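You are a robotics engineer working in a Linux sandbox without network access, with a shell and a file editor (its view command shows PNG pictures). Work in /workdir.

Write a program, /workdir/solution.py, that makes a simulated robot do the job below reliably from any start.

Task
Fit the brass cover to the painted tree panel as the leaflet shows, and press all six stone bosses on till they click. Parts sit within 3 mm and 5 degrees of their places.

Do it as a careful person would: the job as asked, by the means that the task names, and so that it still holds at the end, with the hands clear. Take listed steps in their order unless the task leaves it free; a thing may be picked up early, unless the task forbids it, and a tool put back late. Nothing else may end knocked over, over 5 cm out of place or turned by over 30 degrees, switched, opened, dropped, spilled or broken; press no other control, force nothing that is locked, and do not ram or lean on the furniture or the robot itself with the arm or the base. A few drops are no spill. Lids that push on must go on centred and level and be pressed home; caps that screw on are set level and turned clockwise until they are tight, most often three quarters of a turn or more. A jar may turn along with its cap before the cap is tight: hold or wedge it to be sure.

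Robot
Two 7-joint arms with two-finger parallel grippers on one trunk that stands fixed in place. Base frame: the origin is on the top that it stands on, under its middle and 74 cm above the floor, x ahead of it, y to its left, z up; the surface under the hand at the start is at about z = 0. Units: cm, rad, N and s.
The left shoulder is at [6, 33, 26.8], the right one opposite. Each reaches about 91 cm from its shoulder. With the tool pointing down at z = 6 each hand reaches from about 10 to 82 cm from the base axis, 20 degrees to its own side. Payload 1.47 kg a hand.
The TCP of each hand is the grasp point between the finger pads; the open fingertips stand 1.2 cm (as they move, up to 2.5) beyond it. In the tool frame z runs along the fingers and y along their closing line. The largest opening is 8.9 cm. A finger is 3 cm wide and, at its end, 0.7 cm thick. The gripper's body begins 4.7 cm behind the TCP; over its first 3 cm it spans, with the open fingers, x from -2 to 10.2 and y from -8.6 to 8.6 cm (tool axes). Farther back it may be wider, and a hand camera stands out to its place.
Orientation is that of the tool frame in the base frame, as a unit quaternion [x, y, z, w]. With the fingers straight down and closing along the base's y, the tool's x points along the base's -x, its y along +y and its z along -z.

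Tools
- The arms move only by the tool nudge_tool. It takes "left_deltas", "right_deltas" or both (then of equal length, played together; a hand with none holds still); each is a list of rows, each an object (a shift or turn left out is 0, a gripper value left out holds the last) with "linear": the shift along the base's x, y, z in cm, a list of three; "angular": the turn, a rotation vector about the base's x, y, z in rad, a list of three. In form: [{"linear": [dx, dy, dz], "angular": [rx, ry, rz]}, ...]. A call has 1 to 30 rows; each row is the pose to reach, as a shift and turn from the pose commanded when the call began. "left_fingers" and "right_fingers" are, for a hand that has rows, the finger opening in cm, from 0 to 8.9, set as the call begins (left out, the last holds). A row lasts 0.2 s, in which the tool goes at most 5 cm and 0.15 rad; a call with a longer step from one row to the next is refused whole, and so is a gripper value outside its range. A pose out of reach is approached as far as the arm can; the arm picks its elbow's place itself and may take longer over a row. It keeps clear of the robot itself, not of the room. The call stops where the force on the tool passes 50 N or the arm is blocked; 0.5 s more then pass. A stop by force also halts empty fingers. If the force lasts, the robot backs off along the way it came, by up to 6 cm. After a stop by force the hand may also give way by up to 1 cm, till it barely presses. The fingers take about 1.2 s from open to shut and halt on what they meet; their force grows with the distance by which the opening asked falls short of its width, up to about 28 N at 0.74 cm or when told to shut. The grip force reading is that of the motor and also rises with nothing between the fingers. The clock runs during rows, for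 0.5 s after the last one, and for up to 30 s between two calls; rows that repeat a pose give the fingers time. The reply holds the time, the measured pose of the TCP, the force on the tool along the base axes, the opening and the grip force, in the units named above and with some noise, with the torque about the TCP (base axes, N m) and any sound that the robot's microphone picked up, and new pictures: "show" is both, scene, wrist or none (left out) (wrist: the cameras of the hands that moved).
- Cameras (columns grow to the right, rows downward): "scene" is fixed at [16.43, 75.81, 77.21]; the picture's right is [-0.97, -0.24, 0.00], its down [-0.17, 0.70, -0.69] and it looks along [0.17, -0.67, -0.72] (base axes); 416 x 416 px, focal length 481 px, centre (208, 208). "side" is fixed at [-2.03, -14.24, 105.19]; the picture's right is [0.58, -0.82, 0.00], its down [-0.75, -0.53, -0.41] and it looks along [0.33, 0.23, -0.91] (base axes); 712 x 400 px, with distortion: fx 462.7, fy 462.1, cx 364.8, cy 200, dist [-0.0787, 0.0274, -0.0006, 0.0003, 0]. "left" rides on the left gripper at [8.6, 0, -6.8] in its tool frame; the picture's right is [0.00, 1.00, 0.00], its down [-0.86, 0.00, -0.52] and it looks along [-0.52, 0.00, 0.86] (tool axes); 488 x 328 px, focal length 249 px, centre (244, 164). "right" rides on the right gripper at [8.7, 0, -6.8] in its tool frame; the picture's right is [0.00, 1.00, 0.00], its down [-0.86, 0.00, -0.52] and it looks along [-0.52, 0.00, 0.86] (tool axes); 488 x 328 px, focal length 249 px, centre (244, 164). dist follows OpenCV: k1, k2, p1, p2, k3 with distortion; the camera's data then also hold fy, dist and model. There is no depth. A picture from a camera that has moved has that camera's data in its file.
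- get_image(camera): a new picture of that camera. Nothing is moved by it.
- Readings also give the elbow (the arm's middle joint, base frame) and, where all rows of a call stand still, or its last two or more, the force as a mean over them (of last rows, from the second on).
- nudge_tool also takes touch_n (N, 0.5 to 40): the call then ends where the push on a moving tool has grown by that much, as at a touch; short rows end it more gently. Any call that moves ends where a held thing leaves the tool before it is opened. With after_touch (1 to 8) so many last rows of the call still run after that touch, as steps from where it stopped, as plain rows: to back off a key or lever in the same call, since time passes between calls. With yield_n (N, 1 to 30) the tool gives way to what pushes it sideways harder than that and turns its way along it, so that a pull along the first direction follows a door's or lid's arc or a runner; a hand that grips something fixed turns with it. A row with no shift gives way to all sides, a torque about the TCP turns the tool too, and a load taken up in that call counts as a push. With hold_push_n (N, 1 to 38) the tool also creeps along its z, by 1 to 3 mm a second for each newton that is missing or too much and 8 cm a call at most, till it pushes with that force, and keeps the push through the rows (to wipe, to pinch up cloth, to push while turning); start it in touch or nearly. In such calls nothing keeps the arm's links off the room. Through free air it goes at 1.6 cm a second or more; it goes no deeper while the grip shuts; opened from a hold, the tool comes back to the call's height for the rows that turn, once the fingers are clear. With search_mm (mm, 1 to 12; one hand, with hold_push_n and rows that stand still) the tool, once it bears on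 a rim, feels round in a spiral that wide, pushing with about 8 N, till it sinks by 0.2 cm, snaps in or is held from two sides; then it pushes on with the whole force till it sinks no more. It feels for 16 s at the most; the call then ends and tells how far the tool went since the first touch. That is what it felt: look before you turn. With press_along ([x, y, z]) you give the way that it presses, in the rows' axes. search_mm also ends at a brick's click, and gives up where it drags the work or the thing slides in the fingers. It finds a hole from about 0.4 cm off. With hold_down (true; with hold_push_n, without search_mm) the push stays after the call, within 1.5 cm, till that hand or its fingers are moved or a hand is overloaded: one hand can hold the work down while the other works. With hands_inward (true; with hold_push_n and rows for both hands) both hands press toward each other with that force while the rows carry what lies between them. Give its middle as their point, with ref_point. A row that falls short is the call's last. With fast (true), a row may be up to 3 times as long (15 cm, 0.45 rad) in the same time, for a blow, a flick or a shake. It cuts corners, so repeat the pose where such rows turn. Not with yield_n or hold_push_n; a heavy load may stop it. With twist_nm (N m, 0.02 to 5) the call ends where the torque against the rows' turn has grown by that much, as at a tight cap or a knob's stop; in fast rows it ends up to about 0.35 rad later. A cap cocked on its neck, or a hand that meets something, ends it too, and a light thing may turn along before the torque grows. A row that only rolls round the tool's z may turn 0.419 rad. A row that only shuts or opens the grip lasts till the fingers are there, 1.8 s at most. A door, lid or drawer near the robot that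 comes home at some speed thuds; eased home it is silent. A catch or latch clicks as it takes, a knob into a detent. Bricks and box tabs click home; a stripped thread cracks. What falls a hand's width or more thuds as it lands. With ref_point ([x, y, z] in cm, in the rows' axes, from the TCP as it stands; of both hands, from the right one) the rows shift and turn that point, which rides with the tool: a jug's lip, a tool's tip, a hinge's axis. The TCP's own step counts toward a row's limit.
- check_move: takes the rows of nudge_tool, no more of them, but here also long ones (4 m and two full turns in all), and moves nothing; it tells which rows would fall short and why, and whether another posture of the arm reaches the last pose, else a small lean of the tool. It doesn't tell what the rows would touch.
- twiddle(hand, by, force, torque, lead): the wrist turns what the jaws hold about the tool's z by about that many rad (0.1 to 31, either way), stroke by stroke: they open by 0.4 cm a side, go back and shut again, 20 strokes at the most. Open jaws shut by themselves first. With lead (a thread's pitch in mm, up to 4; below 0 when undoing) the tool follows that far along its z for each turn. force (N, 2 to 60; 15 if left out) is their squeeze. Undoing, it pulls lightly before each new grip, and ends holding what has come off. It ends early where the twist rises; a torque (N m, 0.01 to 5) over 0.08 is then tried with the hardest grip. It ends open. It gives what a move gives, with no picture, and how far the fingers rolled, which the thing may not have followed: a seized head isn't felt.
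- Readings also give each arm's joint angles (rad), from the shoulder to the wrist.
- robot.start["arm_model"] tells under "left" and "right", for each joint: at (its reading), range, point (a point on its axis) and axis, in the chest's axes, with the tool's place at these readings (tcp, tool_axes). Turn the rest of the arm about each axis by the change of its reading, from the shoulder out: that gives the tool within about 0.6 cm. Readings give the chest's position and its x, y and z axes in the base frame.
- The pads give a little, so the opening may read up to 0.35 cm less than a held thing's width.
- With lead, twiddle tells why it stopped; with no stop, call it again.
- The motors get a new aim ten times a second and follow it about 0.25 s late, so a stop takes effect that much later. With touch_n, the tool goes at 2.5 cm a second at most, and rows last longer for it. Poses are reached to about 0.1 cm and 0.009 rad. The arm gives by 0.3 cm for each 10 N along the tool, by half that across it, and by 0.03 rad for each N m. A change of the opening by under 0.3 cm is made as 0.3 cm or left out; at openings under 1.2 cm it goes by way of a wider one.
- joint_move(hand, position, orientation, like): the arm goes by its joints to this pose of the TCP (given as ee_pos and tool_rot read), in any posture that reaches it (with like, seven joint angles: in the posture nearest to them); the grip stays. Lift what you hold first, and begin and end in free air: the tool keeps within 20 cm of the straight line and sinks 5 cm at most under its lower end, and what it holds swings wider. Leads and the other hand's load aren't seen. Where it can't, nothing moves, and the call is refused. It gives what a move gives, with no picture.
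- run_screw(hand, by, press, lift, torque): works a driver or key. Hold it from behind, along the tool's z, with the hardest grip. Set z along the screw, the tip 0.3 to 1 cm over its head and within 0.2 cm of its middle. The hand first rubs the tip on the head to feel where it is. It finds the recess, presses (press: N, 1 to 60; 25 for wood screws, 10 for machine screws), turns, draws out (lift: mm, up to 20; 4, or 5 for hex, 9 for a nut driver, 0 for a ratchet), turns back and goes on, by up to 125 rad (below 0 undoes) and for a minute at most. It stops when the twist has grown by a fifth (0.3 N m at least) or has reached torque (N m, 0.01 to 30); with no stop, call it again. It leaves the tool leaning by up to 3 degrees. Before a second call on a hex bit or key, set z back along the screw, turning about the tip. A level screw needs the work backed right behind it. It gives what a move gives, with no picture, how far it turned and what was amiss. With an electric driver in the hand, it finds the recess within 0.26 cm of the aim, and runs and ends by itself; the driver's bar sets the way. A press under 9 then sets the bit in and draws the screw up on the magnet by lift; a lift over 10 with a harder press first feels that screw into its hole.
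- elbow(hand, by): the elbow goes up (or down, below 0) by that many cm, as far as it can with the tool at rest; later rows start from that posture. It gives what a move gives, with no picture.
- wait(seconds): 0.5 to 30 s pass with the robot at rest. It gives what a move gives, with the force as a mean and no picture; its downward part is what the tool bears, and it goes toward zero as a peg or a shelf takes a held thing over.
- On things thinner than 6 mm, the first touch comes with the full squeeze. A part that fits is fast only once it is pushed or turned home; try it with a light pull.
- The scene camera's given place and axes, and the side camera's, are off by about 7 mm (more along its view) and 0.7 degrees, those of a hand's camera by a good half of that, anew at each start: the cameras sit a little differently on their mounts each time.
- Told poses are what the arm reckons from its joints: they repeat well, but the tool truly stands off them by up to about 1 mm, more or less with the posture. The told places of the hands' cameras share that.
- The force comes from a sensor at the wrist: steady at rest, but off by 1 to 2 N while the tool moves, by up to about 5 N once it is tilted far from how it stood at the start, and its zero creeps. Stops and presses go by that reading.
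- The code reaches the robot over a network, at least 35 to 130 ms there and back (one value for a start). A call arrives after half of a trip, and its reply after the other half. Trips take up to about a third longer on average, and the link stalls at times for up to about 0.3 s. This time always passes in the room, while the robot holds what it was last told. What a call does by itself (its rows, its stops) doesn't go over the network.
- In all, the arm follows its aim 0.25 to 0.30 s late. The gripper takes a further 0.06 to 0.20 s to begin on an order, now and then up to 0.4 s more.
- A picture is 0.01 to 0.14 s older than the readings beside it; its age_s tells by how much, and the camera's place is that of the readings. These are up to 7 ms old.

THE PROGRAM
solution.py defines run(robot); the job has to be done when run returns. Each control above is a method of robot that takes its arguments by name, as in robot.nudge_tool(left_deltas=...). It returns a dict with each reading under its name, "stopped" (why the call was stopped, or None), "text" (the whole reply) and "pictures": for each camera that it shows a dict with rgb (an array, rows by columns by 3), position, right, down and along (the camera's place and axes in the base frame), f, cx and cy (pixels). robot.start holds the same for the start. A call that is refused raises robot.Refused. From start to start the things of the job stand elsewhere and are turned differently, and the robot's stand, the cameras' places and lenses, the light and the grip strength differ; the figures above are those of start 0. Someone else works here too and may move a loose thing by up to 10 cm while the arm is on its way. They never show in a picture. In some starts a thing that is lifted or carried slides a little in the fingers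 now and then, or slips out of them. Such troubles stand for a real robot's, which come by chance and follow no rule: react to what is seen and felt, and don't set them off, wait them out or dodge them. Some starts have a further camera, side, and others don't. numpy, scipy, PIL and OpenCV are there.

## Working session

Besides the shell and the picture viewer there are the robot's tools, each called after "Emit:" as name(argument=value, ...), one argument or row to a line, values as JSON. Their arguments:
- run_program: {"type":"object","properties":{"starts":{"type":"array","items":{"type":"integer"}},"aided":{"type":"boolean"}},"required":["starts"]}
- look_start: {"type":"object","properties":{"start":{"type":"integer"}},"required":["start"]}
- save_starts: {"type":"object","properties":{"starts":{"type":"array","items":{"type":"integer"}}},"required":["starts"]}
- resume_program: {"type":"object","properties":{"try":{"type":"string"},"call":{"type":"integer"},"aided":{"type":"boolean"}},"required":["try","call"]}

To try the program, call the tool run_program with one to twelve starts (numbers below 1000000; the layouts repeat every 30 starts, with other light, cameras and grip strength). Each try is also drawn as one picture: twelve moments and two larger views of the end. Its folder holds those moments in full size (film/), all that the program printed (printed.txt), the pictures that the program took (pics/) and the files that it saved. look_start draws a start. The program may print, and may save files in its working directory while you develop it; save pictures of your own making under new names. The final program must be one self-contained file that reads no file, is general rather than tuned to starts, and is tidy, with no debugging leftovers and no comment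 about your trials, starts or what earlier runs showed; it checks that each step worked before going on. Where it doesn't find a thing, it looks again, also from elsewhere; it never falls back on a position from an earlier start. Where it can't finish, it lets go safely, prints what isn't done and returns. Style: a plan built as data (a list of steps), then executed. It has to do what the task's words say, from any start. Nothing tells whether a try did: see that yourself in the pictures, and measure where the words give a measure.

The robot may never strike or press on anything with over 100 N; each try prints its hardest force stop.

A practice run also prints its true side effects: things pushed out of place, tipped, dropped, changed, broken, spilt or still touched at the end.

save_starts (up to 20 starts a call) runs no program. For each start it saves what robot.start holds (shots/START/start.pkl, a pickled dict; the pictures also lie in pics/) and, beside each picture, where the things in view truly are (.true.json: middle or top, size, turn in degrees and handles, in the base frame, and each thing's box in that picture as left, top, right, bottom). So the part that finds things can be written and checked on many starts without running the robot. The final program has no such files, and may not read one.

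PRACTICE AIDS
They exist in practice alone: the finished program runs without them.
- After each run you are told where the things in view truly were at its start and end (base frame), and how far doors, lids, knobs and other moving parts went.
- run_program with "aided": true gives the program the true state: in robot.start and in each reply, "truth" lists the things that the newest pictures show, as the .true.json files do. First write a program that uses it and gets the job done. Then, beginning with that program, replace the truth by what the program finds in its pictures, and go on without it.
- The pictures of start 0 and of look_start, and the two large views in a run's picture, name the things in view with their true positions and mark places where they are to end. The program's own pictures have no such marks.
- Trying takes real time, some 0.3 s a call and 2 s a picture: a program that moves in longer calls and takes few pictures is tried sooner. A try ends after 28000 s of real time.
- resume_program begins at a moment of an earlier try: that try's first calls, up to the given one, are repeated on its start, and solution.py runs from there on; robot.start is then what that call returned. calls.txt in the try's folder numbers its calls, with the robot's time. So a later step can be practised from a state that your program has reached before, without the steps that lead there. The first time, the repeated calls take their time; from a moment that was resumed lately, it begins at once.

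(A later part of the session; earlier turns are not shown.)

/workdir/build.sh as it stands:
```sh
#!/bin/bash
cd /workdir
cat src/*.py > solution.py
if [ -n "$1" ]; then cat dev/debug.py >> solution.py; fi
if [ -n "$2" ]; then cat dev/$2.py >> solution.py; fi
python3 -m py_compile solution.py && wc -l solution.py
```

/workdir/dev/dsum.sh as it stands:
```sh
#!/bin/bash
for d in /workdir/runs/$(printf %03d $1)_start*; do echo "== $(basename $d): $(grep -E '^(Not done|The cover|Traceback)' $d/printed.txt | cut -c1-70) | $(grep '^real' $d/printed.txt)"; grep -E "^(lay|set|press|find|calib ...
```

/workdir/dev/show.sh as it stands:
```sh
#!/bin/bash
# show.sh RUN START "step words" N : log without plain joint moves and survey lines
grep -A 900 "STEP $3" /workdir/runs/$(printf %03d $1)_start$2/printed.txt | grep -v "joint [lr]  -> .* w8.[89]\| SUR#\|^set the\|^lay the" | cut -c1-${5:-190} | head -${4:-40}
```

View /workdir/runs/021_start3/film.png

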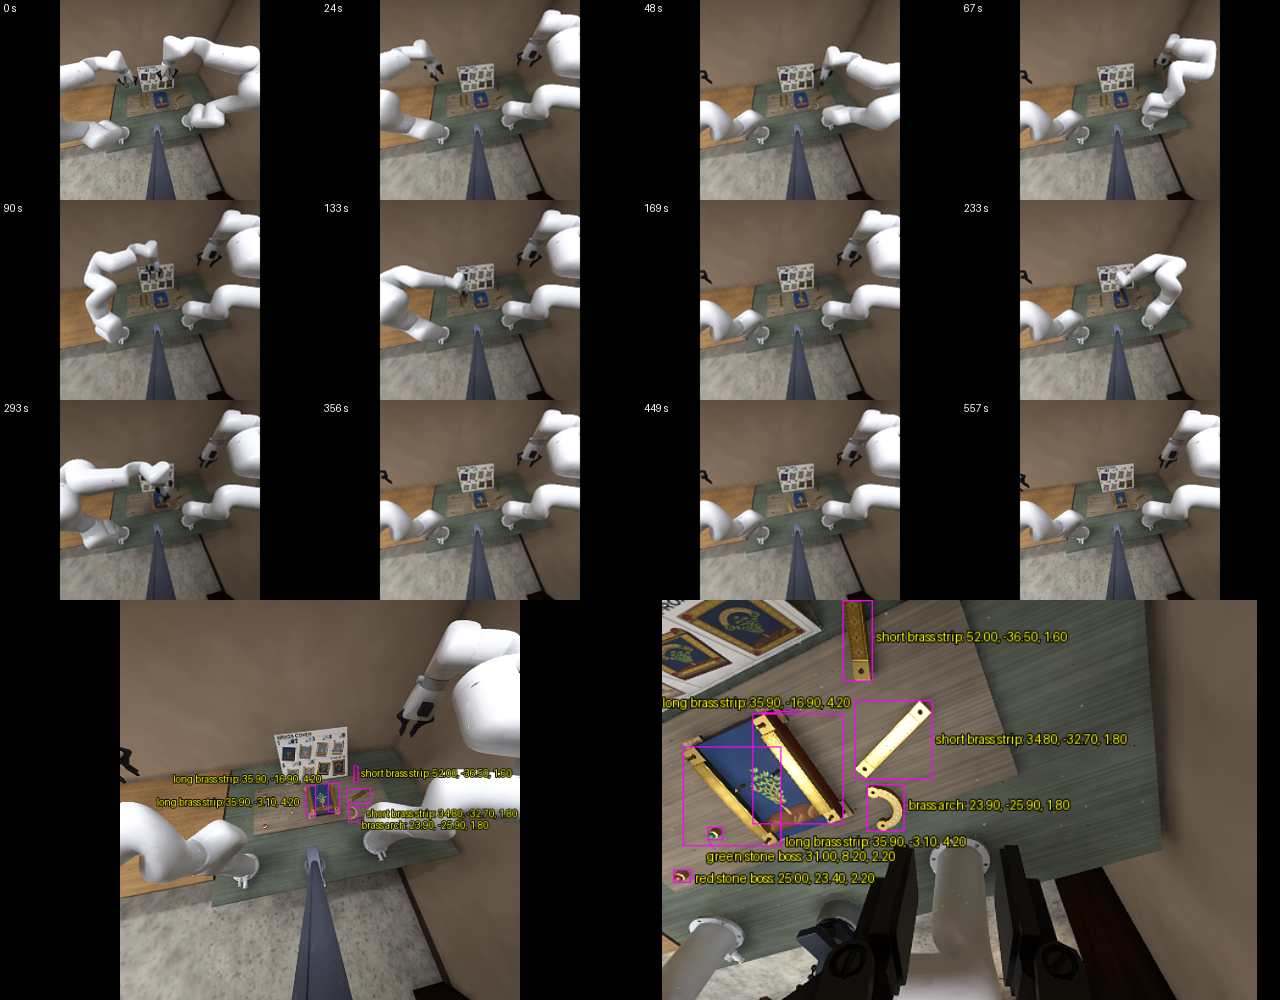

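```bash
cd /workdir; python3 dev/mkresume.py 20.1 1 1 && ./build.sh dev resume
```

```text
try 020_start1 call 246 t 419 DROPPED long brass strip from [ 0.9 10. ] to ([2.8, 10.4, 2.2], 180.0, 18)
1944 solution.py
```

Emit:
resume_program(
  try="020_start1",
  call=246,
  aided=true,
)

```text
start 1: the program ran to its end; ended at 638 s after 125 calls; force stops 0; side effects: none; picture: runs/022_start1/film.png
truly, at the start (base frame, cm): long brass strip middle [32.9, 12.0, 1.8], turned 0.0 degrees; long brass strip middle [47.6, 34.6, 1.2], turned -78.0 degrees; short brass strip middle [41.9, -29.5, 1.8], turned -90.0 degrees; short brass strip middle [35.9, -29.5, 1.8], turned -90.0 degrees; brass arch middle [17.6, -20.5, 1.8], turned 142.0 degrees; red stone boss middle [20.6, 6.7, 2.2], turned -68.0 degrees; red stone boss middle [22.4, 31.5, 2.2], turned -44.0 degrees; red stone boss middle [14.5, 16.1, 1.4], turned 14.0 degrees; red stone boss middle [28.7, 33.3, 2.2], turned 17.0 degrees; green stone boss middle [40.4, 21.1, 2.2], turned 165.0 degrees; green stone boss middle [12.8, 5.7, 0.9], turned 43.0 degrees; brass cover leaflet middle [56.9, -5.0, 13.3], turned -90.0 degrees; painted tree panel middle [30.9, -5.0, 3.5], turned -90.0 degrees; brass cover work board middle [30.9, -5.0, 1.0], turned -90.0 degrees
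truly, at the end (base frame, cm): long brass strip middle [31.0, -11.8, 4.2], turned 180.0 degrees; long brass strip middle [30.9, 1.9, 4.2], turned 0.0 degrees; short brass strip middle [41.9, -29.5, 1.8], turned -90.0 degrees; short brass strip middle [35.9, -29.5, 1.8], turned -90.0 degrees; brass arch middle [17.6, -20.5, 1.8], turned 142.0 degrees; red stone boss middle [20.6, 6.7, 2.2], turned -68.0 degrees; red stone boss middle [22.4, 31.5, 2.2], turned -44.0 degrees; red stone boss middle [14.5, 16.1, 1.4], turned 14.0 degrees; red stone boss middle [28.7, 33.3, 2.2], turned 17.0 degrees; green stone boss middle [40.4, 21.1, 2.2], turned 165.0 degrees; green stone boss middle [12.8, 5.7, 0.9], turned 43.0 degrees
```

```bash
cd /workdir && ls runs | tail -3 && dev/show.sh 22 1 "lay the left" 80 190
```

```text
020_start8
021_start3
022_start1
STEP lay the left long strip t419
   .1 t421 nudge l {'left_fingers': 8.9} -> [31.83, 4.99, 16.91] F[-0.4, 0.1, -0.5] w8.87 
   .23 t451 nudge r {'right_fingers': 8.9} -> [38.41, -46.04, 41.97] F[-0.1, -0.1, -0.8] w8.87 
   .55 t516 nudge r {'right_fingers': 0.0} -> [38.49, -46.11, 42.01] F[0.1, -0.2, -0.6] w0.00 
   .56 t517 joint r  -> [35.51, -39.13, 46.1] F[-0.1, -0.1, -0.6] w0.00 
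   .57 t519 joint r  -> [46.46, -17.3, 29.78] F[-0.1, -0.2, -0.7] w0.00 
   .58 t520 joint r  -> [33.68, 5.41, 10.83] F[0.1, -0.2, -0.5] w0.00 
   .59 t522 nudge r  -> [33.78, 5.44, 6.35] F[0.0, -0.1, -0.3] w0.00 
   .60 t524 nudge r {'touch_n': 4} -> [33.75, 5.55, 5.32] F[0.0, -0.2, -0.7] w0.00 stopped in row 7 (right hand): the force on the tool changed by as muc
   .61 t528 nudge r {'hold_push_n': 10, 'press_along': [0, 0, -1]} -> [33.93, 9.55, 4.85] F[0.4, -4.4, 10.2] w0.00 
   .62 t530 nudge r  -> [33.67, 9.6, 10.13] F[-0.1, -0.3, -0.4] w0.00 
SETBACK the long brass strip was hemmed in and had to be drawn out
   .63 t531 nudge r {'right_fingers': 0.8} -> [33.68, 9.61, 10.13] F[0.0, -0.3, -0.5] w0.79 
   .64 t532 nudge r  -> [33.69, 9.61, 11.53] F[0.1, -0.2, -0.7] w0.79 
   .65 t534 nudge r {'right_fingers': 8.9} -> [33.69, 9.6, 11.49] F[0.0, -0.1, -0.7] w8.84 
 REC#21 long brass strip v39 [33.93  9.24  1.8 ] yaw 3.8 tilt 0.0 misfit 0.014 gain 1.18 TRUE [-0.03  0.06  0.  ] long br yaw -176.0 tilt 0
PICK left long brass strip tool [35.72  9.36  4.03] yaw 3.8 tilt 180.0 held [-1.8   0.    2.23] yaw 0.0 tilt 180.0 open 4.2 cost 0.4
   .105 t607 nudge l {'left_fingers': 4.2} -> [29.95, 0.65, 19.02] F[-0.1, 0.3, -0.2] w4.19 
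   .106 t608 joint l  -> [35.74, 9.42, 10.14] F[0.0, 0.3, -0.2] w4.19 
 FIT#22 long brass strip [41] [33.99  9.25  1.8 ] yaw 3.9 tilt 0.0 moved [ 0.07 -0.   -0.  ] [0.  0.  0.1] misfit 0.005 gain 0.98
   .108 t610 nudge l  -> [35.81, 9.34, 6.58] F[-0.1, 0.4, -0.1] w4.19 
   .109 t612 nudge l {'touch_n': 6} -> [35.76, 9.33, 4.06] F[-0.1, 0.2, -0.2] w4.19 
   .110 t613 nudge l {'left_fingers': 0.0} -> [35.75, 9.34, 4.05] F[-0.2, 0.3, 0.0] w2.39 
   .111 t615 nudge l  -> [35.73, 9.29, 6.63] F[0.0, 0.3, -0.9] w2.39 
   .112 t616 nudge l  -> [35.82, 9.43, 10.75] F[0.0, 0.3, -1.2] w2.39 
 FIT#23 long brass strip [42] [34.02  9.29  8.46] yaw 3.9 tilt 0.2 moved [-0.04 -0.02 -0.05] [-0.1 -0.4  0.1] misfit 0.003 gain 0.92
 HOLD long brass strip v42 () changed [-0.04  0.02  0.05] tilt 0.2 ERR(tool) [-0.02 -0.01 -0.04] long br yaw -176.0 tilt 0
   .114 t618 joint l  -> [32.73, 5.45, 10.84] F[-0.2, 0.9, -1.1] w2.39 
   .115 t621 joint l  -> [29.08, 1.89, 10.91] F[-0.2, 0.6, -0.6] w2.39 
 HOVER long brass strip v43 ERR(tool) [-0.02  0.01  0.02] long br yaw 0.0 tilt 0
 PANEL v43 [30.91 -4.98  0.  ] yaw 0.1 tilt 0.0
   .117 t622 nudge l  -> [29.09, 1.88, 9.57] F[0.0, 0.5, -0.8] w2.39 
   .118 t624 nudge l  -> [29.07, 2.01, 8.91] F[-0.1, 0.3, -0.8] w2.39 
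   .119 t629 nudge l {'touch_n': 7} -> [29.13, 1.86, 6.43] F[0.1, 1.1, 0.7] w2.39 stopped in row 25 (left hand): the force on the tool changed by as muc
 DEPTH True [ 0.04 -0.05 -0.06]
   .120 t630 nudge l {'left_fingers': 3.2} -> [29.11, 1.86, 6.42] F[-0.1, 0.5, -0.2] w3.20 
   .121 t632 nudge l  -> [29.07, 1.86, 9.0] F[-0.1, 0.5, -0.5] w3.20 
   .122 t633 nudge l  -> [29.06, 1.87, 12.99] F[-0.3, 0.4, -0.2] w3.20 
 PANEL v44 [30.93 -5.01  0.  ] yaw 0.0 tilt 0.0
 JUDGE#24 long brass strip [44] misfit 0.004 gain 0.97
   .124 t636 joint l  -> [46.91, 28.27, 27.25] F[0.1, 0.8, -0.3] w3.20 
   .125 t638 joint l  -> [34.33, 56.78, 41.99] F[0.0, 0.5, -0.1] w3.20 
The cover is fitted.
real 521 s, cpu 56 s
                                                                                                                                                                                              
```

```bash
cd /workdir; ./build.sh && cp -r src old/src_023
```

```text
1797 solution.py
```

Emit:
run_program(
  starts=[31,40,41,45,55,57],
)

```text
start 31: the program ran to its end; ended at 1121 s after 720 calls; force stops 0; side effects: none; picture: runs/023_start31/film.png
truly, at the start (base frame, cm): long brass strip middle [32.9, 12.0, 1.8], turned 0.0 degrees; long brass strip middle [47.6, 34.6, 1.2], turned -78.0 degrees; short brass strip middle [41.9, -29.5, 1.8], turned -90.0 degrees; short brass strip middle [35.9, -29.5, 1.8], turned -90.0 degrees; brass arch middle [17.6, -20.5, 1.8], turned 142.0 degrees; red stone boss middle [20.6, 6.7, 2.2], turned -68.0 degrees; red stone boss middle [22.4, 31.5, 2.2], turned -44.0 degrees; red stone boss middle [14.5, 16.1, 1.4], turned 14.0 degrees; red stone boss middle [28.7, 33.3, 2.2], turned 17.0 degrees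; green stone boss middle [40.4, 21.1, 2.2], turned 165.0 degrees; green stone boss middle [12.8, 5.7, 0.9], turned 43.0 degrees; brass cover leaflet middle [56.9, -5.0, 13.3], turned -90.0 degrees; painted tree panel middle [30.9, -5.0, 3.5], turned -90.0 degrees; brass cover work board middle [30.9, -5.0, 1.0], turned -90.0 degrees
truly, at the end (base frame, cm): long brass strip middle [31.0, -11.9, 4.2], turned -180.0 degrees; long brass strip middle [30.9, 1.9, 4.2], turned -179.0 degrees; short brass strip middle [22.1, -5.1, 4.2], turned -89.0 degrees; short brass strip middle [39.9, -4.9, 4.2], turned -90.0 degrees; brass arch middle [34.4, -5.0, 4.2], turned -90.0 degrees; red stone boss middle [39.8, 2.0, 5.8], turned -37.0 degrees; red stone boss middle [22.1, -12.0, 5.8], turned -101.0 degrees; red stone boss middle [22.0, 1.8, 5.8], turned 86.0 degrees; red stone boss middle [39.9, -11.8, 5.8], turned -4.0 degrees; green stone boss middle [32.7, -1.4, 5.8], turned 165.0 degrees; green stone boss middle [32.7, -8.6, 5.8], turned 162.0 degrees
lay the right long strip: the fingers did not close on the long brass strip
lay the left long strip: the long brass strip slipped out of the fingers
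The cover is fitted.

start 40: the program ran to its end; ended at 655 s after 448 calls; force stops 0; side effects: none; picture: runs/023_start40/film.png
truly, at the start (base frame, cm): long brass strip middle [24.0, 26.4, 1.8], turned 86.0 degrees; long brass strip middle [31.2, 23.1, 1.8], turned -91.0 degrees; short brass strip middle [39.1, -25.6, 1.8], turned -27.0 degrees; short brass strip middle [39.2, -43.6, 1.8], turned 104.0 degrees; brass arch middle [21.4, -33.2, 1.8], turned -70.0 degrees; red stone boss middle [43.4, 15.8, 2.2], turned -26.0 degrees; red stone boss middle [26.5, 3.6, 2.2], turned 62.0 degrees; red stone boss middle [21.8, 7.4, 2.2], turned 45.0 degrees; red stone boss middle [22.6, 13.6, 2.2], turned 101.0 degrees; green stone boss middle [41.7, 2.8, 2.2], turned 34.0 degrees; green stone boss middle [41.9, 7.2, 2.2], turned 116.0 degrees; painted tree panel middle [35.9, -10.0, 3.5], turned -90.0 degrees; brass cover work board middle [35.9, -10.0, 1.0], turned -90.0 degrees; brass cover leaflet middle [61.9, -10.0, 13.3], turned -90.0 degrees
truly, at the end (base frame, cm): long brass strip middle [35.8, -16.9, 4.2], turned 0.0 degrees; long brass strip middle [35.8, -3.1, 4.2], turned -179.0 degrees; short brass strip middle [26.9, -10.1, 4.2], turned 91.0 degrees; short brass strip middle [44.8, -10.0, 4.2], turned -90.0 degrees; brass arch middle [39.3, -9.9, 4.2], turned -90.0 degrees; red stone boss middle [44.7, -3.1, 5.8], turned -40.0 degrees; red stone boss middle [44.7, -16.9, 5.8], turned 66.0 degrees; red stone boss middle [26.9, -16.9, 5.8], turned 45.0 degrees; red stone boss middle [26.9, -3.1, 5.8], turned 87.0 degrees; green stone boss middle [37.6, -6.4, 5.8], turned 64.0 degrees; green stone boss middle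 [37.6, -13.6, 5.8], turned 91.0 degrees
The cover is fitted.

start 41: the program ran to its end; ended at 754 s after 508 calls; force stops 0; side effects: none; picture: runs/023_start41/film.png
truly, at the start (base frame, cm): long brass strip middle [40.3, -2.1, 1.8], turned 172.0 degrees; long brass strip middle [39.8, 5.9, 1.8], turned 6.0 degrees; short brass strip middle [48.8, -47.8, 1.8], turned 104.0 degrees; short brass strip middle [33.4, -43.6, 1.8], turned -167.0 degrees; brass arch middle [23.7, -34.2, 1.8], turned -15.0 degrees; red stone boss middle [30.1, 24.2, 2.2], turned 146.0 degrees; red stone boss middle [18.3, 22.4, 1.0], turned -6.0 degrees; red stone boss middle [50.8, 13.1, 2.2], turned 119.0 degrees; red stone boss middle [21.4, 13.0, 2.2], turned -1.0 degrees; green stone boss middle [32.5, 18.6, 2.2], turned 98.0 degrees; green stone boss middle [43.4, 27.9, 0.9], turned -27.0 degrees; painted tree panel middle [35.9, -15.0, 3.5], turned -90.0 degrees; brass cover leaflet middle [61.9, -15.0, 13.3], turned -90.0 degrees; brass cover work board middle [35.9, -15.0, 1.0], turned -90.0 degrees
truly, at the end (base frame, cm): long brass strip middle [35.9, -21.8, 4.2], turned 180.0 degrees; long brass strip middle [35.9, -8.0, 4.2], turned 180.0 degrees; short brass strip middle [27.0, -14.9, 4.2], turned -90.0 degrees; short brass strip middle [44.9, -14.9, 4.2], turned -90.0 degrees; brass arch middle [39.4, -14.9, 4.2], turned -90.0 degrees; red stone boss middle [27.1, -8.0, 5.8], turned 101.0 degrees; red stone boss middle [27.0, -21.8, 5.8], turned 39.0 degrees; red stone boss middle [44.8, -21.8, 5.8], turned 59.0 degrees; red stone boss middle [44.9, -8.0, 5.8], turned -1.0 degrees; green stone boss middle [37.7, -11.3,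 5.8], turned 68.0 degrees; green stone boss middle [37.7, -18.5, 5.8], turned 133.0 degrees
The cover is fitted.

start 45: the program ran to its end; ended at 746 s after 498 calls; force stops 0; side effects: none; picture: runs/023_start45/film.png
truly, at the start (base frame, cm): long brass strip middle [21.2, 27.7, 1.8], turned -61.0 degrees; long brass strip middle [27.7, 13.3, 1.8], turned -172.0 degrees; short brass strip middle [46.9, -34.5, 1.8], turned -90.0 degrees; short brass strip middle [28.5, -38.1, 1.8], turned 162.0 degrees; brass arch middle [26.8, -27.7, 1.8], turned -147.0 degrees; red stone boss middle [21.1, 5.7, 2.2], turned 45.0 degrees; red stone boss middle [49.3, 27.8, 2.2], turned -15.0 degrees; red stone boss middle [42.3, 24.9, 2.2], turned 78.0 degrees; red stone boss middle [32.6, 34.7, 1.1], turned 4.0 degrees; green stone boss middle [44.3, 3.6, 2.2], turned -178.0 degrees; green stone boss middle [43.8, 33.8, 0.9], turned 120.0 degrees; brass cover leaflet middle [62.0, -15.1, 13.3], turned -90.0 degrees; painted tree panel middle [35.9, -10.0, 3.5], turned -90.0 degrees; brass cover work board middle [35.9, -10.0, 1.0], turned -90.0 degrees
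truly, at the end (base frame, cm): long brass strip middle [35.9, -16.9, 4.2], turned -180.0 degrees; long brass strip middle [35.9, -3.1, 4.2], turned 0.0 degrees; short brass strip middle [44.9, -10.0, 4.2], turned 90.0 degrees; short brass strip middle [27.0, -9.9, 4.2], turned -90.0 degrees; brass arch middle [39.4, -10.0, 4.2], turned -90.0 degrees; red stone boss middle [27.0, -3.1, 5.8], turned 45.0 degrees; red stone boss middle [44.8, -16.9, 5.8], turned -59.0 degrees; red stone boss middle [44.8, -3.1, 5.8], turned 49.0 degrees; red stone boss middle [27.0, -16.9, 5.8], turned 158.0 degrees; green stone boss middle [37.7, -6.4, 5.8], turned -163.0 degrees; green stone boss middle [37.7, -13.6, 5.8], turned 84.0 degrees
The cover is fitted.

start 55: the program ran to its end; ended at 716 s after 478 calls; force stops 0; side effects: none; picture: runs/023_start55/film.png
truly, at the start (base frame, cm): long brass strip middle [34.6, 10.5, 1.8], turned 176.0 degrees; long brass strip middle [26.9, 17.0, 1.8], turned -4.0 degrees; short brass strip middle [43.5, -22.5, 1.8], turned 91.0 degrees; short brass strip middle [35.9, -29.5, 1.8], turned -90.0 degrees; brass arch middle [25.8, -29.0, 1.8], turned -155.0 degrees; red stone boss middle [22.0, 34.2, 2.2], turned -142.0 degrees; red stone boss middle [43.9, 1.8, 2.2], turned -83.0 degrees; red stone boss middle [43.7, 26.6, 2.2], turned 69.0 degrees; red stone boss middle [22.1, 26.8, 2.2], turned 102.0 degrees; green stone boss middle [16.7, -1.5, 2.2], turned -75.0 degrees; green stone boss middle [34.7, 33.3, 2.2], turned -178.0 degrees; painted tree panel middle [30.9, -5.0, 3.5], turned -90.0 degrees; brass cover leaflet middle [56.9, -5.0, 13.3], turned -90.0 degrees; brass cover work board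 middle [30.9, -5.0, 1.0], turned -90.0 degrees
truly, at the end (base frame, cm): long brass strip middle [30.9, -11.9, 4.2], turned 0.0 degrees; long brass strip middle [30.9, 2.0, 4.2], turned -180.0 degrees; short brass strip middle [39.9, -4.9, 4.2], turned 90.0 degrees; short brass strip middle [22.1, -5.1, 4.2], turned -90.0 degrees; brass arch middle [34.3, -5.0, 4.2], turned -90.0 degrees; red stone boss middle [22.0, -11.9, 5.8], turned 129.0 degrees; red stone boss middle [39.8, 2.0, 5.8], turned 53.0 degrees; red stone boss middle [39.8, -11.8, 5.8], turned 24.0 degrees; red stone boss middle [22.0, 1.9, 5.8], turned 42.0 degrees; green stone boss middle [32.7, -1.4, 5.8], turned -135.0 degrees; green stone boss middle [32.7, -8.6, 5.8], turned 122.0 degrees
The cover is fitted.

start 57: the program ran to its end; ended at 1054 s after 685 calls; force stops 0; side effects: none; picture: runs/023_start57/film.png
truly, at the start (base frame, cm): long brass strip middle [37.9, 7.0, 1.8], turned 0.0 degrees; long brass strip middle [19.4, 13.2, 1.7], turned -173.0 degrees; short brass strip middle [51.3, -39.1, 1.7], turned 153.0 degrees; short brass strip middle [37.7, -40.3, 1.8], turned 69.0 degrees; brass arch middle [24.1, -26.3, 1.8], turned -144.0 degrees; red stone boss middle [48.7, -6.3, 2.2], turned 76.0 degrees; red stone boss middle [43.1, 22.3, 2.2], turned 176.0 degrees; red stone boss middle [19.6, 25.6, 1.4], turned -108.0 degrees; red stone boss middle [24.0, 3.2, 2.2], turned -40.0 degrees; green stone boss middle [22.7, 19.7, 2.2], turned -44.0 degrees; green stone boss middle [41.8, 28.5, 2.2], turned -62.0 degrees; painted tree panel middle [35.9, -10.0, 3.5], turned -90.0 degrees; brass cover leaflet middle [61.9, -10.0, 13.3],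 turned -90.0 degrees; brass cover work board middle [35.9, -10.0, 1.0], turned -90.0 degrees
truly, at the end (base frame, cm): long brass strip middle [35.7, -16.8, 4.2], turned -180.0 degrees; long brass strip middle [35.6, -3.0, 4.2], turned 0.0 degrees; short brass strip middle [26.8, -9.9, 4.2], turned -90.0 degrees; short brass strip middle [44.7, -9.9, 4.2], turned 90.0 degrees; brass arch middle [39.2, -9.9, 4.2], turned -90.0 degrees; red stone boss middle [44.6, -2.9, 5.8], turned -149.0 degrees; red stone boss middle [44.6, -16.7, 5.8], turned 131.0 degrees; red stone boss middle [26.8, -16.8, 5.8], turned 123.0 degrees; red stone boss middle [26.8, -3.0, 5.8], turned -39.0 degrees; green stone boss middle [37.5, -13.5, 5.8], turned -159.0 degrees; green stone boss middle [37.5, -6.3, 5.8], turned -108.0 degrees
set the top right red stone boss: the red stone boss is no longer where it was
lay the arch: the brass arch does not go down on its pins
set the right green stone boss: the green stone boss slipped out of the fingers
The cover is fitted.
```

View /workdir/runs/023_start57/film.png

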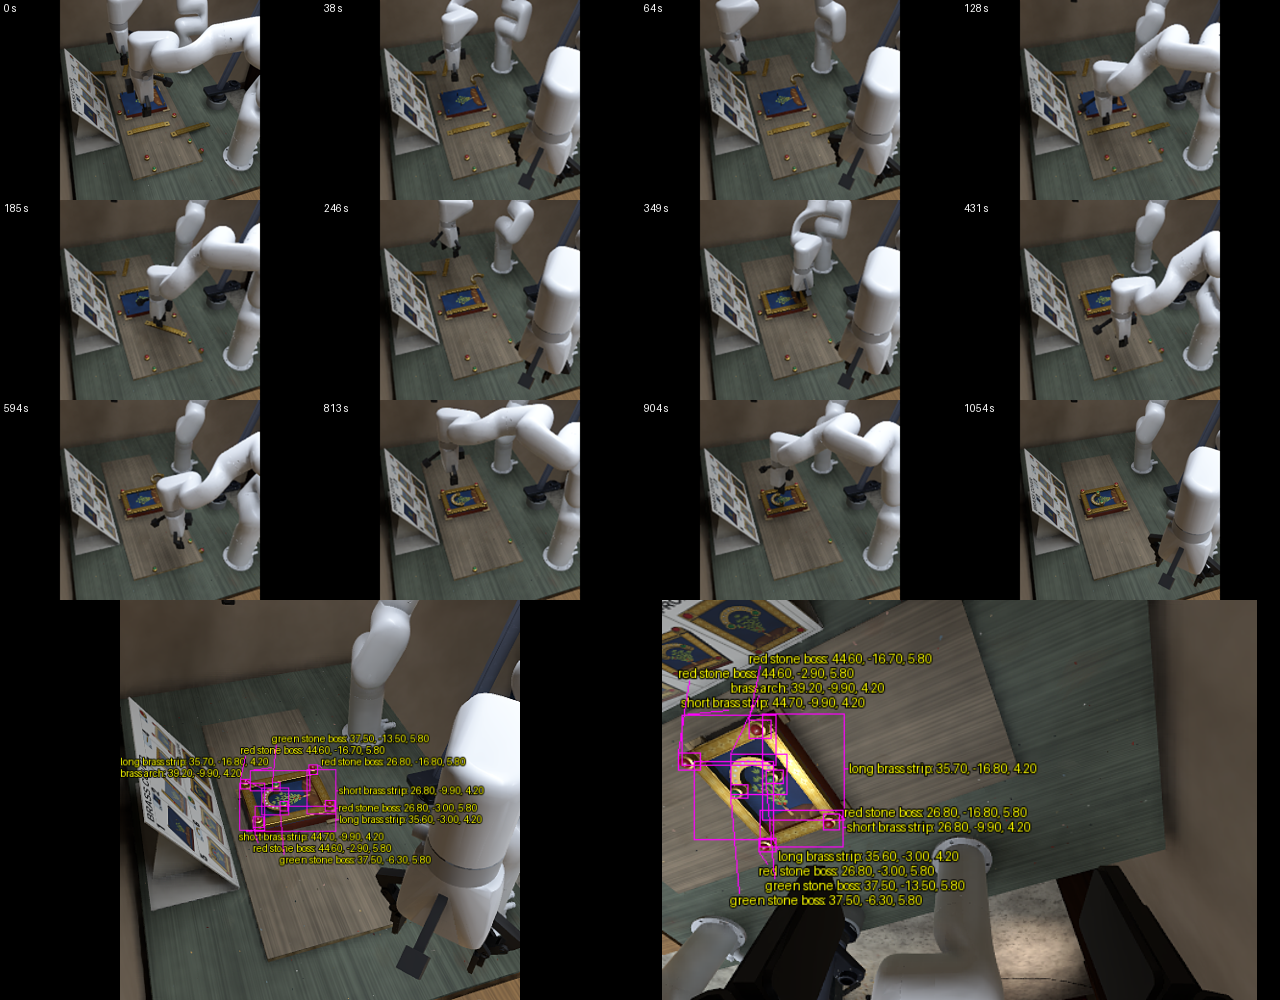

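```bash
cd /workdir; ls runs/023_start57 runs/023_start57/pics | head -30; ls runs/023_start57/pics | wc -l; awk 'NR>1{d=$2-p; if(d>8) print $0, d} {p=$2}' runs/023_start57/calls.txt
```

```text
runs/023_start57:
calls.txt
film
film.png
pics
printed.txt
solution.py

runs/023_start57/pics:
000_left.json
000_left.png
000_right.json
000_right.png
000_scene.json
000_scene.png
000_side.json
000_side.png
006_left.json
006_left.png
009_left.json
009_left.png
011_left.json
011_left.png
013_left.json
013_left.png
016_left.json
016_left.png
018_left.json
018_left.png
023_right.json
404
70 120.6 s joint_move 32.6
133 232.4 s nudge_tool 17.1
302 497.1 s joint_move 14
```

```bash
cd /workdir && ./build.sh dev drop
```

```text
1955 solution.py
```

Emit:
run_program(
  starts=[1,3,6,8,17,18],
  aided=true,
)

```text
start 1: the program ran to its end; ended at 2573 s after 1648 calls; force stops 0; side effects: none; picture: runs/024_start1/film.png
truly, at the start (base frame, cm): long brass strip middle [32.9, 12.0, 1.8], turned 0.0 degrees; long brass strip middle [47.6, 34.6, 1.2], turned -78.0 degrees; short brass strip middle [41.9, -29.5, 1.8], turned -90.0 degrees; short brass strip middle [35.9, -29.5, 1.8], turned -90.0 degrees; brass arch middle [17.6, -20.5, 1.8], turned 142.0 degrees; red stone boss middle [20.6, 6.7, 2.2], turned -68.0 degrees; red stone boss middle [22.4, 31.5, 2.2], turned -44.0 degrees; red stone boss middle [14.5, 16.1, 1.4], turned 14.0 degrees; red stone boss middle [28.7, 33.3, 2.2], turned 17.0 degrees; green stone boss middle [40.4, 21.1, 2.2], turned 165.0 degrees; green stone boss middle [12.8, 5.7, 0.9], turned 43.0 degrees; brass cover leaflet middle [56.9, -5.0, 13.3], turned -90.0 degrees; painted tree panel middle [30.9, -5.0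, 3.5], turned -90.0 degrees; brass cover work board middle [30.9, -5.0, 1.0], turned -90.0 degrees
truly, at the end (base frame, cm): long brass strip middle [30.8, -11.8, 4.2], turned -179.0 degrees; long brass strip middle [30.7, 2.0, 4.2], turned 0.0 degrees; short brass strip middle [39.6, -4.8, 4.2], turned -90.0 degrees; short brass strip middle [21.8, -4.9, 4.2], turned -89.0 degrees; brass arch middle [35.2, -12.6, 4.6], turned -92.0 degrees; red stone boss middle [39.6, -11.8, 5.8], turned -146.0 degrees; red stone boss middle [21.8, -11.8, 5.8], turned -123.0 degrees; red stone boss middle [21.8, 2.0, 5.8], turned 39.0 degrees; red stone boss middle [39.6, 2.0, 5.8], turned -53.0 degrees; green stone boss middle [40.2, 21.1, 2.2], turned 165.0 degrees; green stone boss middle [12.8, 5.7, 0.9], turned 43.0 degrees

start 3: the program ran to its end; ended at 2060 s after 1379 calls; force stops 0; side effects: none; picture: runs/024_start3/film.png
truly, at the start (base frame, cm): long brass strip middle [37.9, 7.0, 1.8], turned 0.0 degrees; long brass strip middle [37.9, 13.5, 1.8], turned 0.0 degrees; short brass strip middle [52.0, -36.5, 1.6], turned 160.0 degrees; short brass strip middle [34.8, -32.7, 1.8], turned 112.0 degrees; brass arch middle [23.9, -25.9, 1.8], turned 164.0 degrees; red stone boss middle [25.0, 23.4, 2.2], turned -99.0 degrees; red stone boss middle [42.5, 18.8, 2.2], turned 7.0 degrees; red stone boss middle [39.2, 27.3, 2.2], turned 33.0 degrees; red stone boss middle [45.0, 23.4, 2.2], turned 64.0 degrees; green stone boss middle [31.4, 1.3, 2.2], turned -138.0 degrees; green stone boss middle [49.6, 27.2, 2.2], turned 11.0 degrees; painted tree panel middle [35.9, -10.0, 3.5], turned -90.0 degrees; brass cover work board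 middle [35.9, -10.0, 1.0], turned -90.0 degrees; brass cover leaflet middle [61.9, -10.0, 13.3], turned -90.0 degrees
truly, at the end (base frame, cm): long brass strip middle [35.7, -17.0, 4.2], turned -1.0 degrees; long brass strip middle [35.8, -3.2, 4.2], turned 0.0 degrees; short brass strip middle [26.9, -10.0, 4.2], turned -91.0 degrees; short brass strip middle [44.7, -10.1, 4.2], turned 89.0 degrees; brass arch middle [37.0, -23.6, 1.8], turned -162.0 degrees; red stone boss middle [44.6, -17.0, 5.8], turned -143.0 degrees; red stone boss middle [27.0, -3.1, 5.8], turned -136.0 degrees; red stone boss middle [44.8, -3.2, 5.8], turned -1.0 degrees; red stone boss middle [26.8, -16.9, 5.8], turned 71.0 degrees; green stone boss middle [30.3, 5.4, 2.2], turned -120.0 degrees; green stone boss middle [49.6, 27.1, 2.2], turned 11.0 degrees

start 6: the program ran to its end; ended at 1007 s after 586 calls; force stops 0; side effects: none; picture: runs/024_start6/film.png
truly, at the start (base frame, cm): long brass strip middle [25.0, 30.2, 1.8], turned 83.0 degrees; long brass strip middle [35.6, 29.6, 1.8], turned -87.0 degrees; short brass strip middle [22.7, -36.6, 1.8], turned -166.0 degrees; short brass strip middle [44.1, -30.0, 1.8], turned 94.0 degrees; brass arch middle [31.9, -27.9, 1.8], turned 4.0 degrees; red stone boss middle [45.7, 29.8, 2.2], turned -153.0 degrees; red stone boss middle [49.4, -5.4, 2.2], turned 176.0 degrees; red stone boss middle [30.1, 19.9, 2.2], turned 165.0 degrees; red stone boss middle [22.1, -4.0, 2.2], turned -30.0 degrees; green stone boss middle [45.0, 25.0, 2.2], turned 82.0 degrees; green stone boss middle [32.6, 5.3, 2.2], turned 111.0 degrees; painted tree panel middle [35.9, -10.0, 3.5], turned -90.0 degrees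; brass cover work board middle [35.9, -10.0, 1.0], turned -90.0 degrees; brass cover leaflet middle [61.9, -10.0, 13.3], turned -90.0 degrees
truly, at the end (base frame, cm): long brass strip middle [35.8, -3.1, 4.2], turned 0.0 degrees; long brass strip middle [35.9, -16.9, 4.2], turned 0.0 degrees; short brass strip middle [44.8, -10.0, 4.2], turned -90.0 degrees; short brass strip middle [47.4, -12.0, 2.5], turned 90.0 degrees; brass arch middle [31.9, -27.9, 1.8], turned 4.0 degrees; red stone boss middle [45.7, 29.8, 2.2], turned -153.0 degrees; red stone boss middle [51.7, -5.5, 1.8], turned 171.0 degrees; red stone boss middle [30.1, 19.9, 2.2], turned 165.0 degrees; red stone boss middle [22.1, -4.0, 2.2], turned -30.0 degrees; green stone boss middle [45.0, 25.0, 2.2], turned 82.0 degrees; green stone boss middle [32.6, 5.4, 2.2], turned 112.0 degrees

start 8: the program ran to its end; ended at 2012 s after 1365 calls; force stops 0; side effects: none; picture: runs/024_start8/film.png
truly, at the start (base frame, cm): long brass strip middle [37.9, 17.0, 1.8], turned 0.0 degrees; long brass strip middle [28.7, 23.2, 1.8], turned 5.0 degrees; short brass strip middle [48.1, -30.4, 1.8], turned 85.0 degrees; short brass strip middle [37.9, -18.7, 1.8], turned 111.0 degrees; brass arch middle [37.6, -33.7, 1.8], turned 156.0 degrees; red stone boss middle [48.9, 33.1, 2.2], turned -113.0 degrees; red stone boss middle [38.7, 29.3, 2.2], turned -54.0 degrees; red stone boss middle [50.5, 43.0, 1.0], turned -45.0 degrees; red stone boss middle [30.9, 38.8, 2.2], turned -172.0 degrees; green stone boss middle [42.0, 33.7, 2.2], turned -15.0 degrees; green stone boss middle [49.3, 27.2, 2.2], turned -10.0 degrees; brass cover leaflet middle [62.1, 0.0, 13.3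], turned -90.0 degrees; painted tree panel middle [35.9, 0.0, 3.5], turned -90.0 degrees; brass cover work board middle [35.9, 0.0, 1.0], turned -90.0 degrees
truly, at the end (base frame, cm): long brass strip middle [35.9, -6.8, 4.2], turned -180.0 degrees; long brass strip middle [35.9, 7.0, 4.2], turned -180.0 degrees; short brass strip middle [44.8, 0.1, 4.2], turned 90.0 degrees; short brass strip middle [27.0, 0.0, 4.2], turned -90.0 degrees; brass arch middle [41.3, -7.9, 4.6], turned -85.0 degrees; red stone boss middle [26.9, 7.0, 5.8], turned 27.0 degrees; red stone boss middle [44.7, -6.8, 5.8], turned -12.0 degrees; red stone boss middle [26.9, -6.8, 5.8], turned -159.0 degrees; red stone boss middle [44.7, 7.0, 5.8], turned 143.0 degrees; green stone boss middle [42.0, 33.7, 2.2], turned -15.0 degrees; green stone boss middle [49.3, 27.2, 2.2], turned -10.0 degrees

start 17: the program ran to its end; ended at 2019 s after 1319 calls; force stops 0; side effects: none; picture: runs/024_start17/film.png
truly, at the start (base frame, cm): long brass strip middle [18.1, 16.8, 0.6], turned -97.0 degrees; long brass strip middle [37.9, 28.5, 1.8], turned 0.0 degrees; short brass strip middle [26.6, -6.0, 1.8], turned 3.0 degrees; short brass strip middle [37.4, -20.2, 1.8], turned -76.0 degrees; brass arch middle [22.7, -15.1, 1.8], turned -117.0 degrees; red stone boss middle [47.6, 33.7, 2.2], turned 114.0 degrees; red stone boss middle [43.6, 20.0, 2.2], turned 51.0 degrees; red stone boss middle [35.3, 46.3, 1.4], turned 159.0 degrees; red stone boss middle [29.7, 43.9, 2.2], turned 29.0 degrees; green stone boss middle [28.9, 22.9, 2.2], turned -180.0 degrees; green stone boss middle [23.4, 36.4, 2.2], turned 55.0 degrees; brass cover leaflet middle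 [61.9, 5.0, 13.3], turned -90.0 degrees; painted tree panel middle [35.9, 5.0, 3.5], turned -90.0 degrees; brass cover work board middle [35.9, 5.0, 1.0], turned -90.0 degrees
truly, at the end (base frame, cm): long brass strip middle [36.0, 11.7, 4.2], turned -180.0 degrees; long brass strip middle [35.9, -2.1, 4.2], turned 0.0 degrees; short brass strip middle [44.8, 4.9, 4.2], turned 90.0 degrees; short brass strip middle [27.0, 4.8, 4.2], turned -90.0 degrees; brass arch middle [39.4, 4.8, 4.2], turned -90.0 degrees; red stone boss middle [44.8, 11.7, 5.8], turned 12.0 degrees; red stone boss middle [44.8, -2.1, 5.8], turned 75.0 degrees; red stone boss middle [27.0, -2.1, 5.8], turned -125.0 degrees; red stone boss middle [27.0, 11.7, 5.8], turned -96.0 degrees; green stone boss middle [37.7, 1.2, 5.8], turned 69.0 degrees; green stone boss middle [37.7, 8.4, 5.8], turned -3.0 degrees

start 18: the program ran to its end; ended at 2108 s after 1442 calls; force stops 0; side effects: none; picture: runs/024_start18/film.png
truly, at the start (base frame, cm): long brass strip middle [32.9, 12.0, 1.8], turned 0.0 degrees; long brass strip middle [32.9, 18.5, 1.8], turned 0.0 degrees; short brass strip middle [41.9, -29.5, 1.8], turned -90.0 degrees; short brass strip middle [35.4, -31.9, 1.8], turned -75.0 degrees; brass arch middle [21.9, -33.8, 1.8], turned -116.0 degrees; red stone boss middle [25.9, 31.6, 2.2], turned -32.0 degrees; red stone boss middle [47.1, 26.8, 1.0], turned 85.0 degrees; red stone boss middle [16.8, 11.7, 2.2], turned 130.0 degrees; red stone boss middle [19.9, 18.0, 2.2], turned -4.0 degrees; green stone boss middle [45.6, 22.2, 2.2], turned 17.0 degrees; green stone boss middle [35.0, 29.1, 2.2], turned 79.0 degrees; brass cover leaflet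 middle [56.9, -5.0, 13.3], turned -90.0 degrees; painted tree panel middle [30.9, -5.0, 3.5], turned -90.0 degrees; brass cover work board middle [30.9, -5.0, 1.0], turned -90.0 degrees
truly, at the end (base frame, cm): long brass strip middle [31.0, -11.9, 4.2], turned 1.0 degrees; long brass strip middle [30.9, 1.9, 4.2], turned 0.0 degrees; short brass strip middle [39.9, -4.9, 4.2], turned 90.0 degrees; short brass strip middle [22.0, -5.0, 4.2], turned 91.0 degrees; brass arch middle [34.4, -4.9, 4.2], turned -91.0 degrees; red stone boss middle [39.8, 2.0, 5.8], turned -97.0 degrees; red stone boss middle [39.8, -11.8, 5.8], turned 151.0 degrees; red stone boss middle [22.0, -11.9, 5.8], turned -29.0 degrees; red stone boss middle [22.0, 1.9, 5.8], turned -28.0 degrees; green stone boss middle [32.7, -8.5, 5.8], turned 4.0 degrees; green stone boss middle [32.7, -1.3, 5.8], turned -129.0 degrees
```

```bash
cd /workdir; dev/dsum.sh 24
```

```text
== 024_start1: Not done: lay the arch; drop for set the left green stone boss; set th | real 2905 s, cpu 483 s
D long strip from [-1.5 -0.2] to ([0.4, -0.2, 4.2], -180.0, 0)
D long strip from [ 0.9 10. ] to ([2.7, 9.8, 2.3], 179.0, 3)
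     ! the long strip was hemmed in and had to be drawn out
D short strip from [12.1 -6.7] to ([13.4, -7.1, 1.8], -108.0, 0)
     ! the fingers did not close on the short strip
     ! the short strip slipped out of the fingers
D short strip from [-8.8 -0.3] to ([-8.9, -0.3, 5.7], -90.0, 0)
D red boss from [ 5.5 13.3] to ([5.4, 13.3, 2.2], -68.0, 0)
D red boss from [ 8.4 -3.2] to ([3.1, -3.6, 4.7], -89.0, 90)
     ! the red boss slipped out of the fingers
D red boss from [-3.7 11.3] to ([-3.7, 11.3, 2.2], 24.0, 0)
D red boss from [-7.7  0.4] to ([-2.6, 0.2, 4.7], -101.0, 90)
D arch from [ 6.2 -7.2] to ([4.5, -7.5, 4.6], -95.0, 45)
     ! the arch was hemmed in and had to be drawn out
      2      ! no arch lies where it can be grasped
== 024_start17: The cover is fitted. | real 2358 s, cpu 287 s
     ! the fingers met something on the way to the long strip
D long strip from [-2.2 -6. ] to ([-0.3, -4.9, 4.9], 177.0, 125)
D long strip from [-3.2  7.3] to ([-8.2, 5.2, 4.2], 22.0, 0)
D short strip from [ 9.4 -6.1] to ([14.6, -6.5, 1.8], -92.0, 180)
D short strip from [-7.6 -0.6] to ([-7.3, -2.2, 5.0], -79.0, 6)
D red boss from [8.3 9.6] to ([9.5, 13.0, 2.2], 59.0, 135)
D red boss from [8.3 1. ] to ([8.3, 1.0, 5.8], 73.0, 0)
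D red boss from [-7.8  9.2] to ([-8.1, 14.1, 2.2], -99.0, 0)
D red boss from [-7.9 -0.6] to ([-7.8, -0.7, 5.8], 175.0, 0)
D arch from [ 2.3 -3.5] to ([2.7, -3.0, 4.9], -80.0, 10)
D green boss from [-1.6  6.8] to ([-1.6, 7.0, 5.8], -3.0, 0)
D green boss from [ 0.5 -1.8] to ([0.3, -2.0, 4.6], 159.0, 0)
== 024_start18: The cover is fitted. | real 2465 s, cpu 301 s
D long strip from [ 0.8 -2.7] to ([3.5, 0.7, 4.2], 157.0, 180)
D long strip from [-1.3  9.3] to ([0.6, 10.3, 2.1], 180.0, 18)
     ! the long strip was hemmed in and had to be drawn out
D short strip from [12.6 -6.9] to ([12.9, -6.5, 1.8], -87.0, 0)
D short strip from [-5.7 -5. ] to ([-5.9, -4.8, 5.2], 66.0, 11)
D red boss from [8.5 7.2] to ([2.2, 12.2, 2.2], -127.0, 0)
D red boss from [11.9  1.7] to ([11.5, 2.2, 2.2], 31.0, 0)
D red boss from [-4.4 14. ] to ([-4.4, 13.9, 2.2], -13.0, 0)
D red boss from [-7.5 -3.6] to ([-3.1, -4.3, 4.7], 75.0, 90)
D arch from [ 6.7 -5.5] to ([4.9, -5.1, 5.2], -88.0, 11)
D green boss from [1.4 4.5] to ([-3.1, 4.4, 4.5], -138.0, 133)
D green boss from [ 4.  -0.4] to ([-2.8, 1.3, 4.5], 136.0, 90)
== 024_start3: Not done: drop for lay the arch; lay the arch; drop for set the left g | real 2401 s, cpu 304 s
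D long strip from [ 4.4 -1.9] to ([6.0, -1.9, 4.2], -178.0, 0)
D long strip from [-1.7  7.9] to ([-0.4, 11.9, 1.8], -168.0, 180)
D short strip from [ 4. -8.] to ([2.9, -13.8, 1.8], -31.0, 0)
D short strip from [-1.4 -3.1] to ([-1.2, -4.4, 5.2], 102.0, 10)
D red boss from [10.6 15.6] to ([10.7, 15.8, 2.2], -31.0, 0)
D red boss from [4.9 1.4] to ([4.9, 1.4, 4.6], -97.0, 0)
D red boss from [-8.4  8.2] to ([-10.7, 13.8, 2.2], -75.0, 0)
D red boss from [-3.7 -1.3] to ([-4.1, -1.6, 4.6], 43.0, 0)
      3      ! the arch does not come to lie flat
== 024_start6: Not done: drop for lay the bottom short strip; lay the bottom short st | real 1184 s, cpu 200 s
D long strip from [ 1.1 -3.1] to ([3.4, -1.9, 4.8], 169.0, 90)
D long strip from [-4.9  9.3] to ([-1.3, 13.1, 1.8], 177.0, 180)
D short strip from [ 9.6 -0.9] to ([11.9, -0.7, 2.3], 90.0, 155)
      3      ! the short strip was hemmed in and had to be drawn out
== 024_start8: Not done: lay the arch; drop for set the left green stone boss; set th | real 2260 s, cpu 318 s
D long strip from [-3.6 -0.9] to ([-1.8, -1.3, 4.2], 171.0, 0)
D long strip from [-2.7  8.3] to ([-0.3, 12.6, 1.8], -174.0, 180)
D short strip from [ 6.7 -6. ] to ([6.8, -6.2, 5.4], 99.0, 0)
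D short strip from [-8.4 -1.1] to ([-7.7, -0.8, 5.3], 85.0, 4)
     ! the fingers did not close on the short strip
D red boss from [ 6.7 15.9] to ([6.7, 15.9, 2.2], 132.0, 0)
     ! the red boss slipped out of the fingers
D red boss from [ 7.4 -0.8] to ([2.9, 1.7, 4.7], 78.0, 90)
     ! the fingers did not close on the red boss
D red boss from [-1.5 10.9] to ([-1.7, 10.9, 2.2], 162.0, 0)
D red boss from [-8.8 -5.1] to ([-8.9, -5.1, 5.8], 115.0, 0)
D arch from [ 8.9 -5.5] to ([5.8, -7.3, 4.7], -98.0, 48)
     ! no arch lies where it can be grasped
     ! the arch was hemmed in and had to be drawn out
     ! the fingers met something on the way to the arch
```

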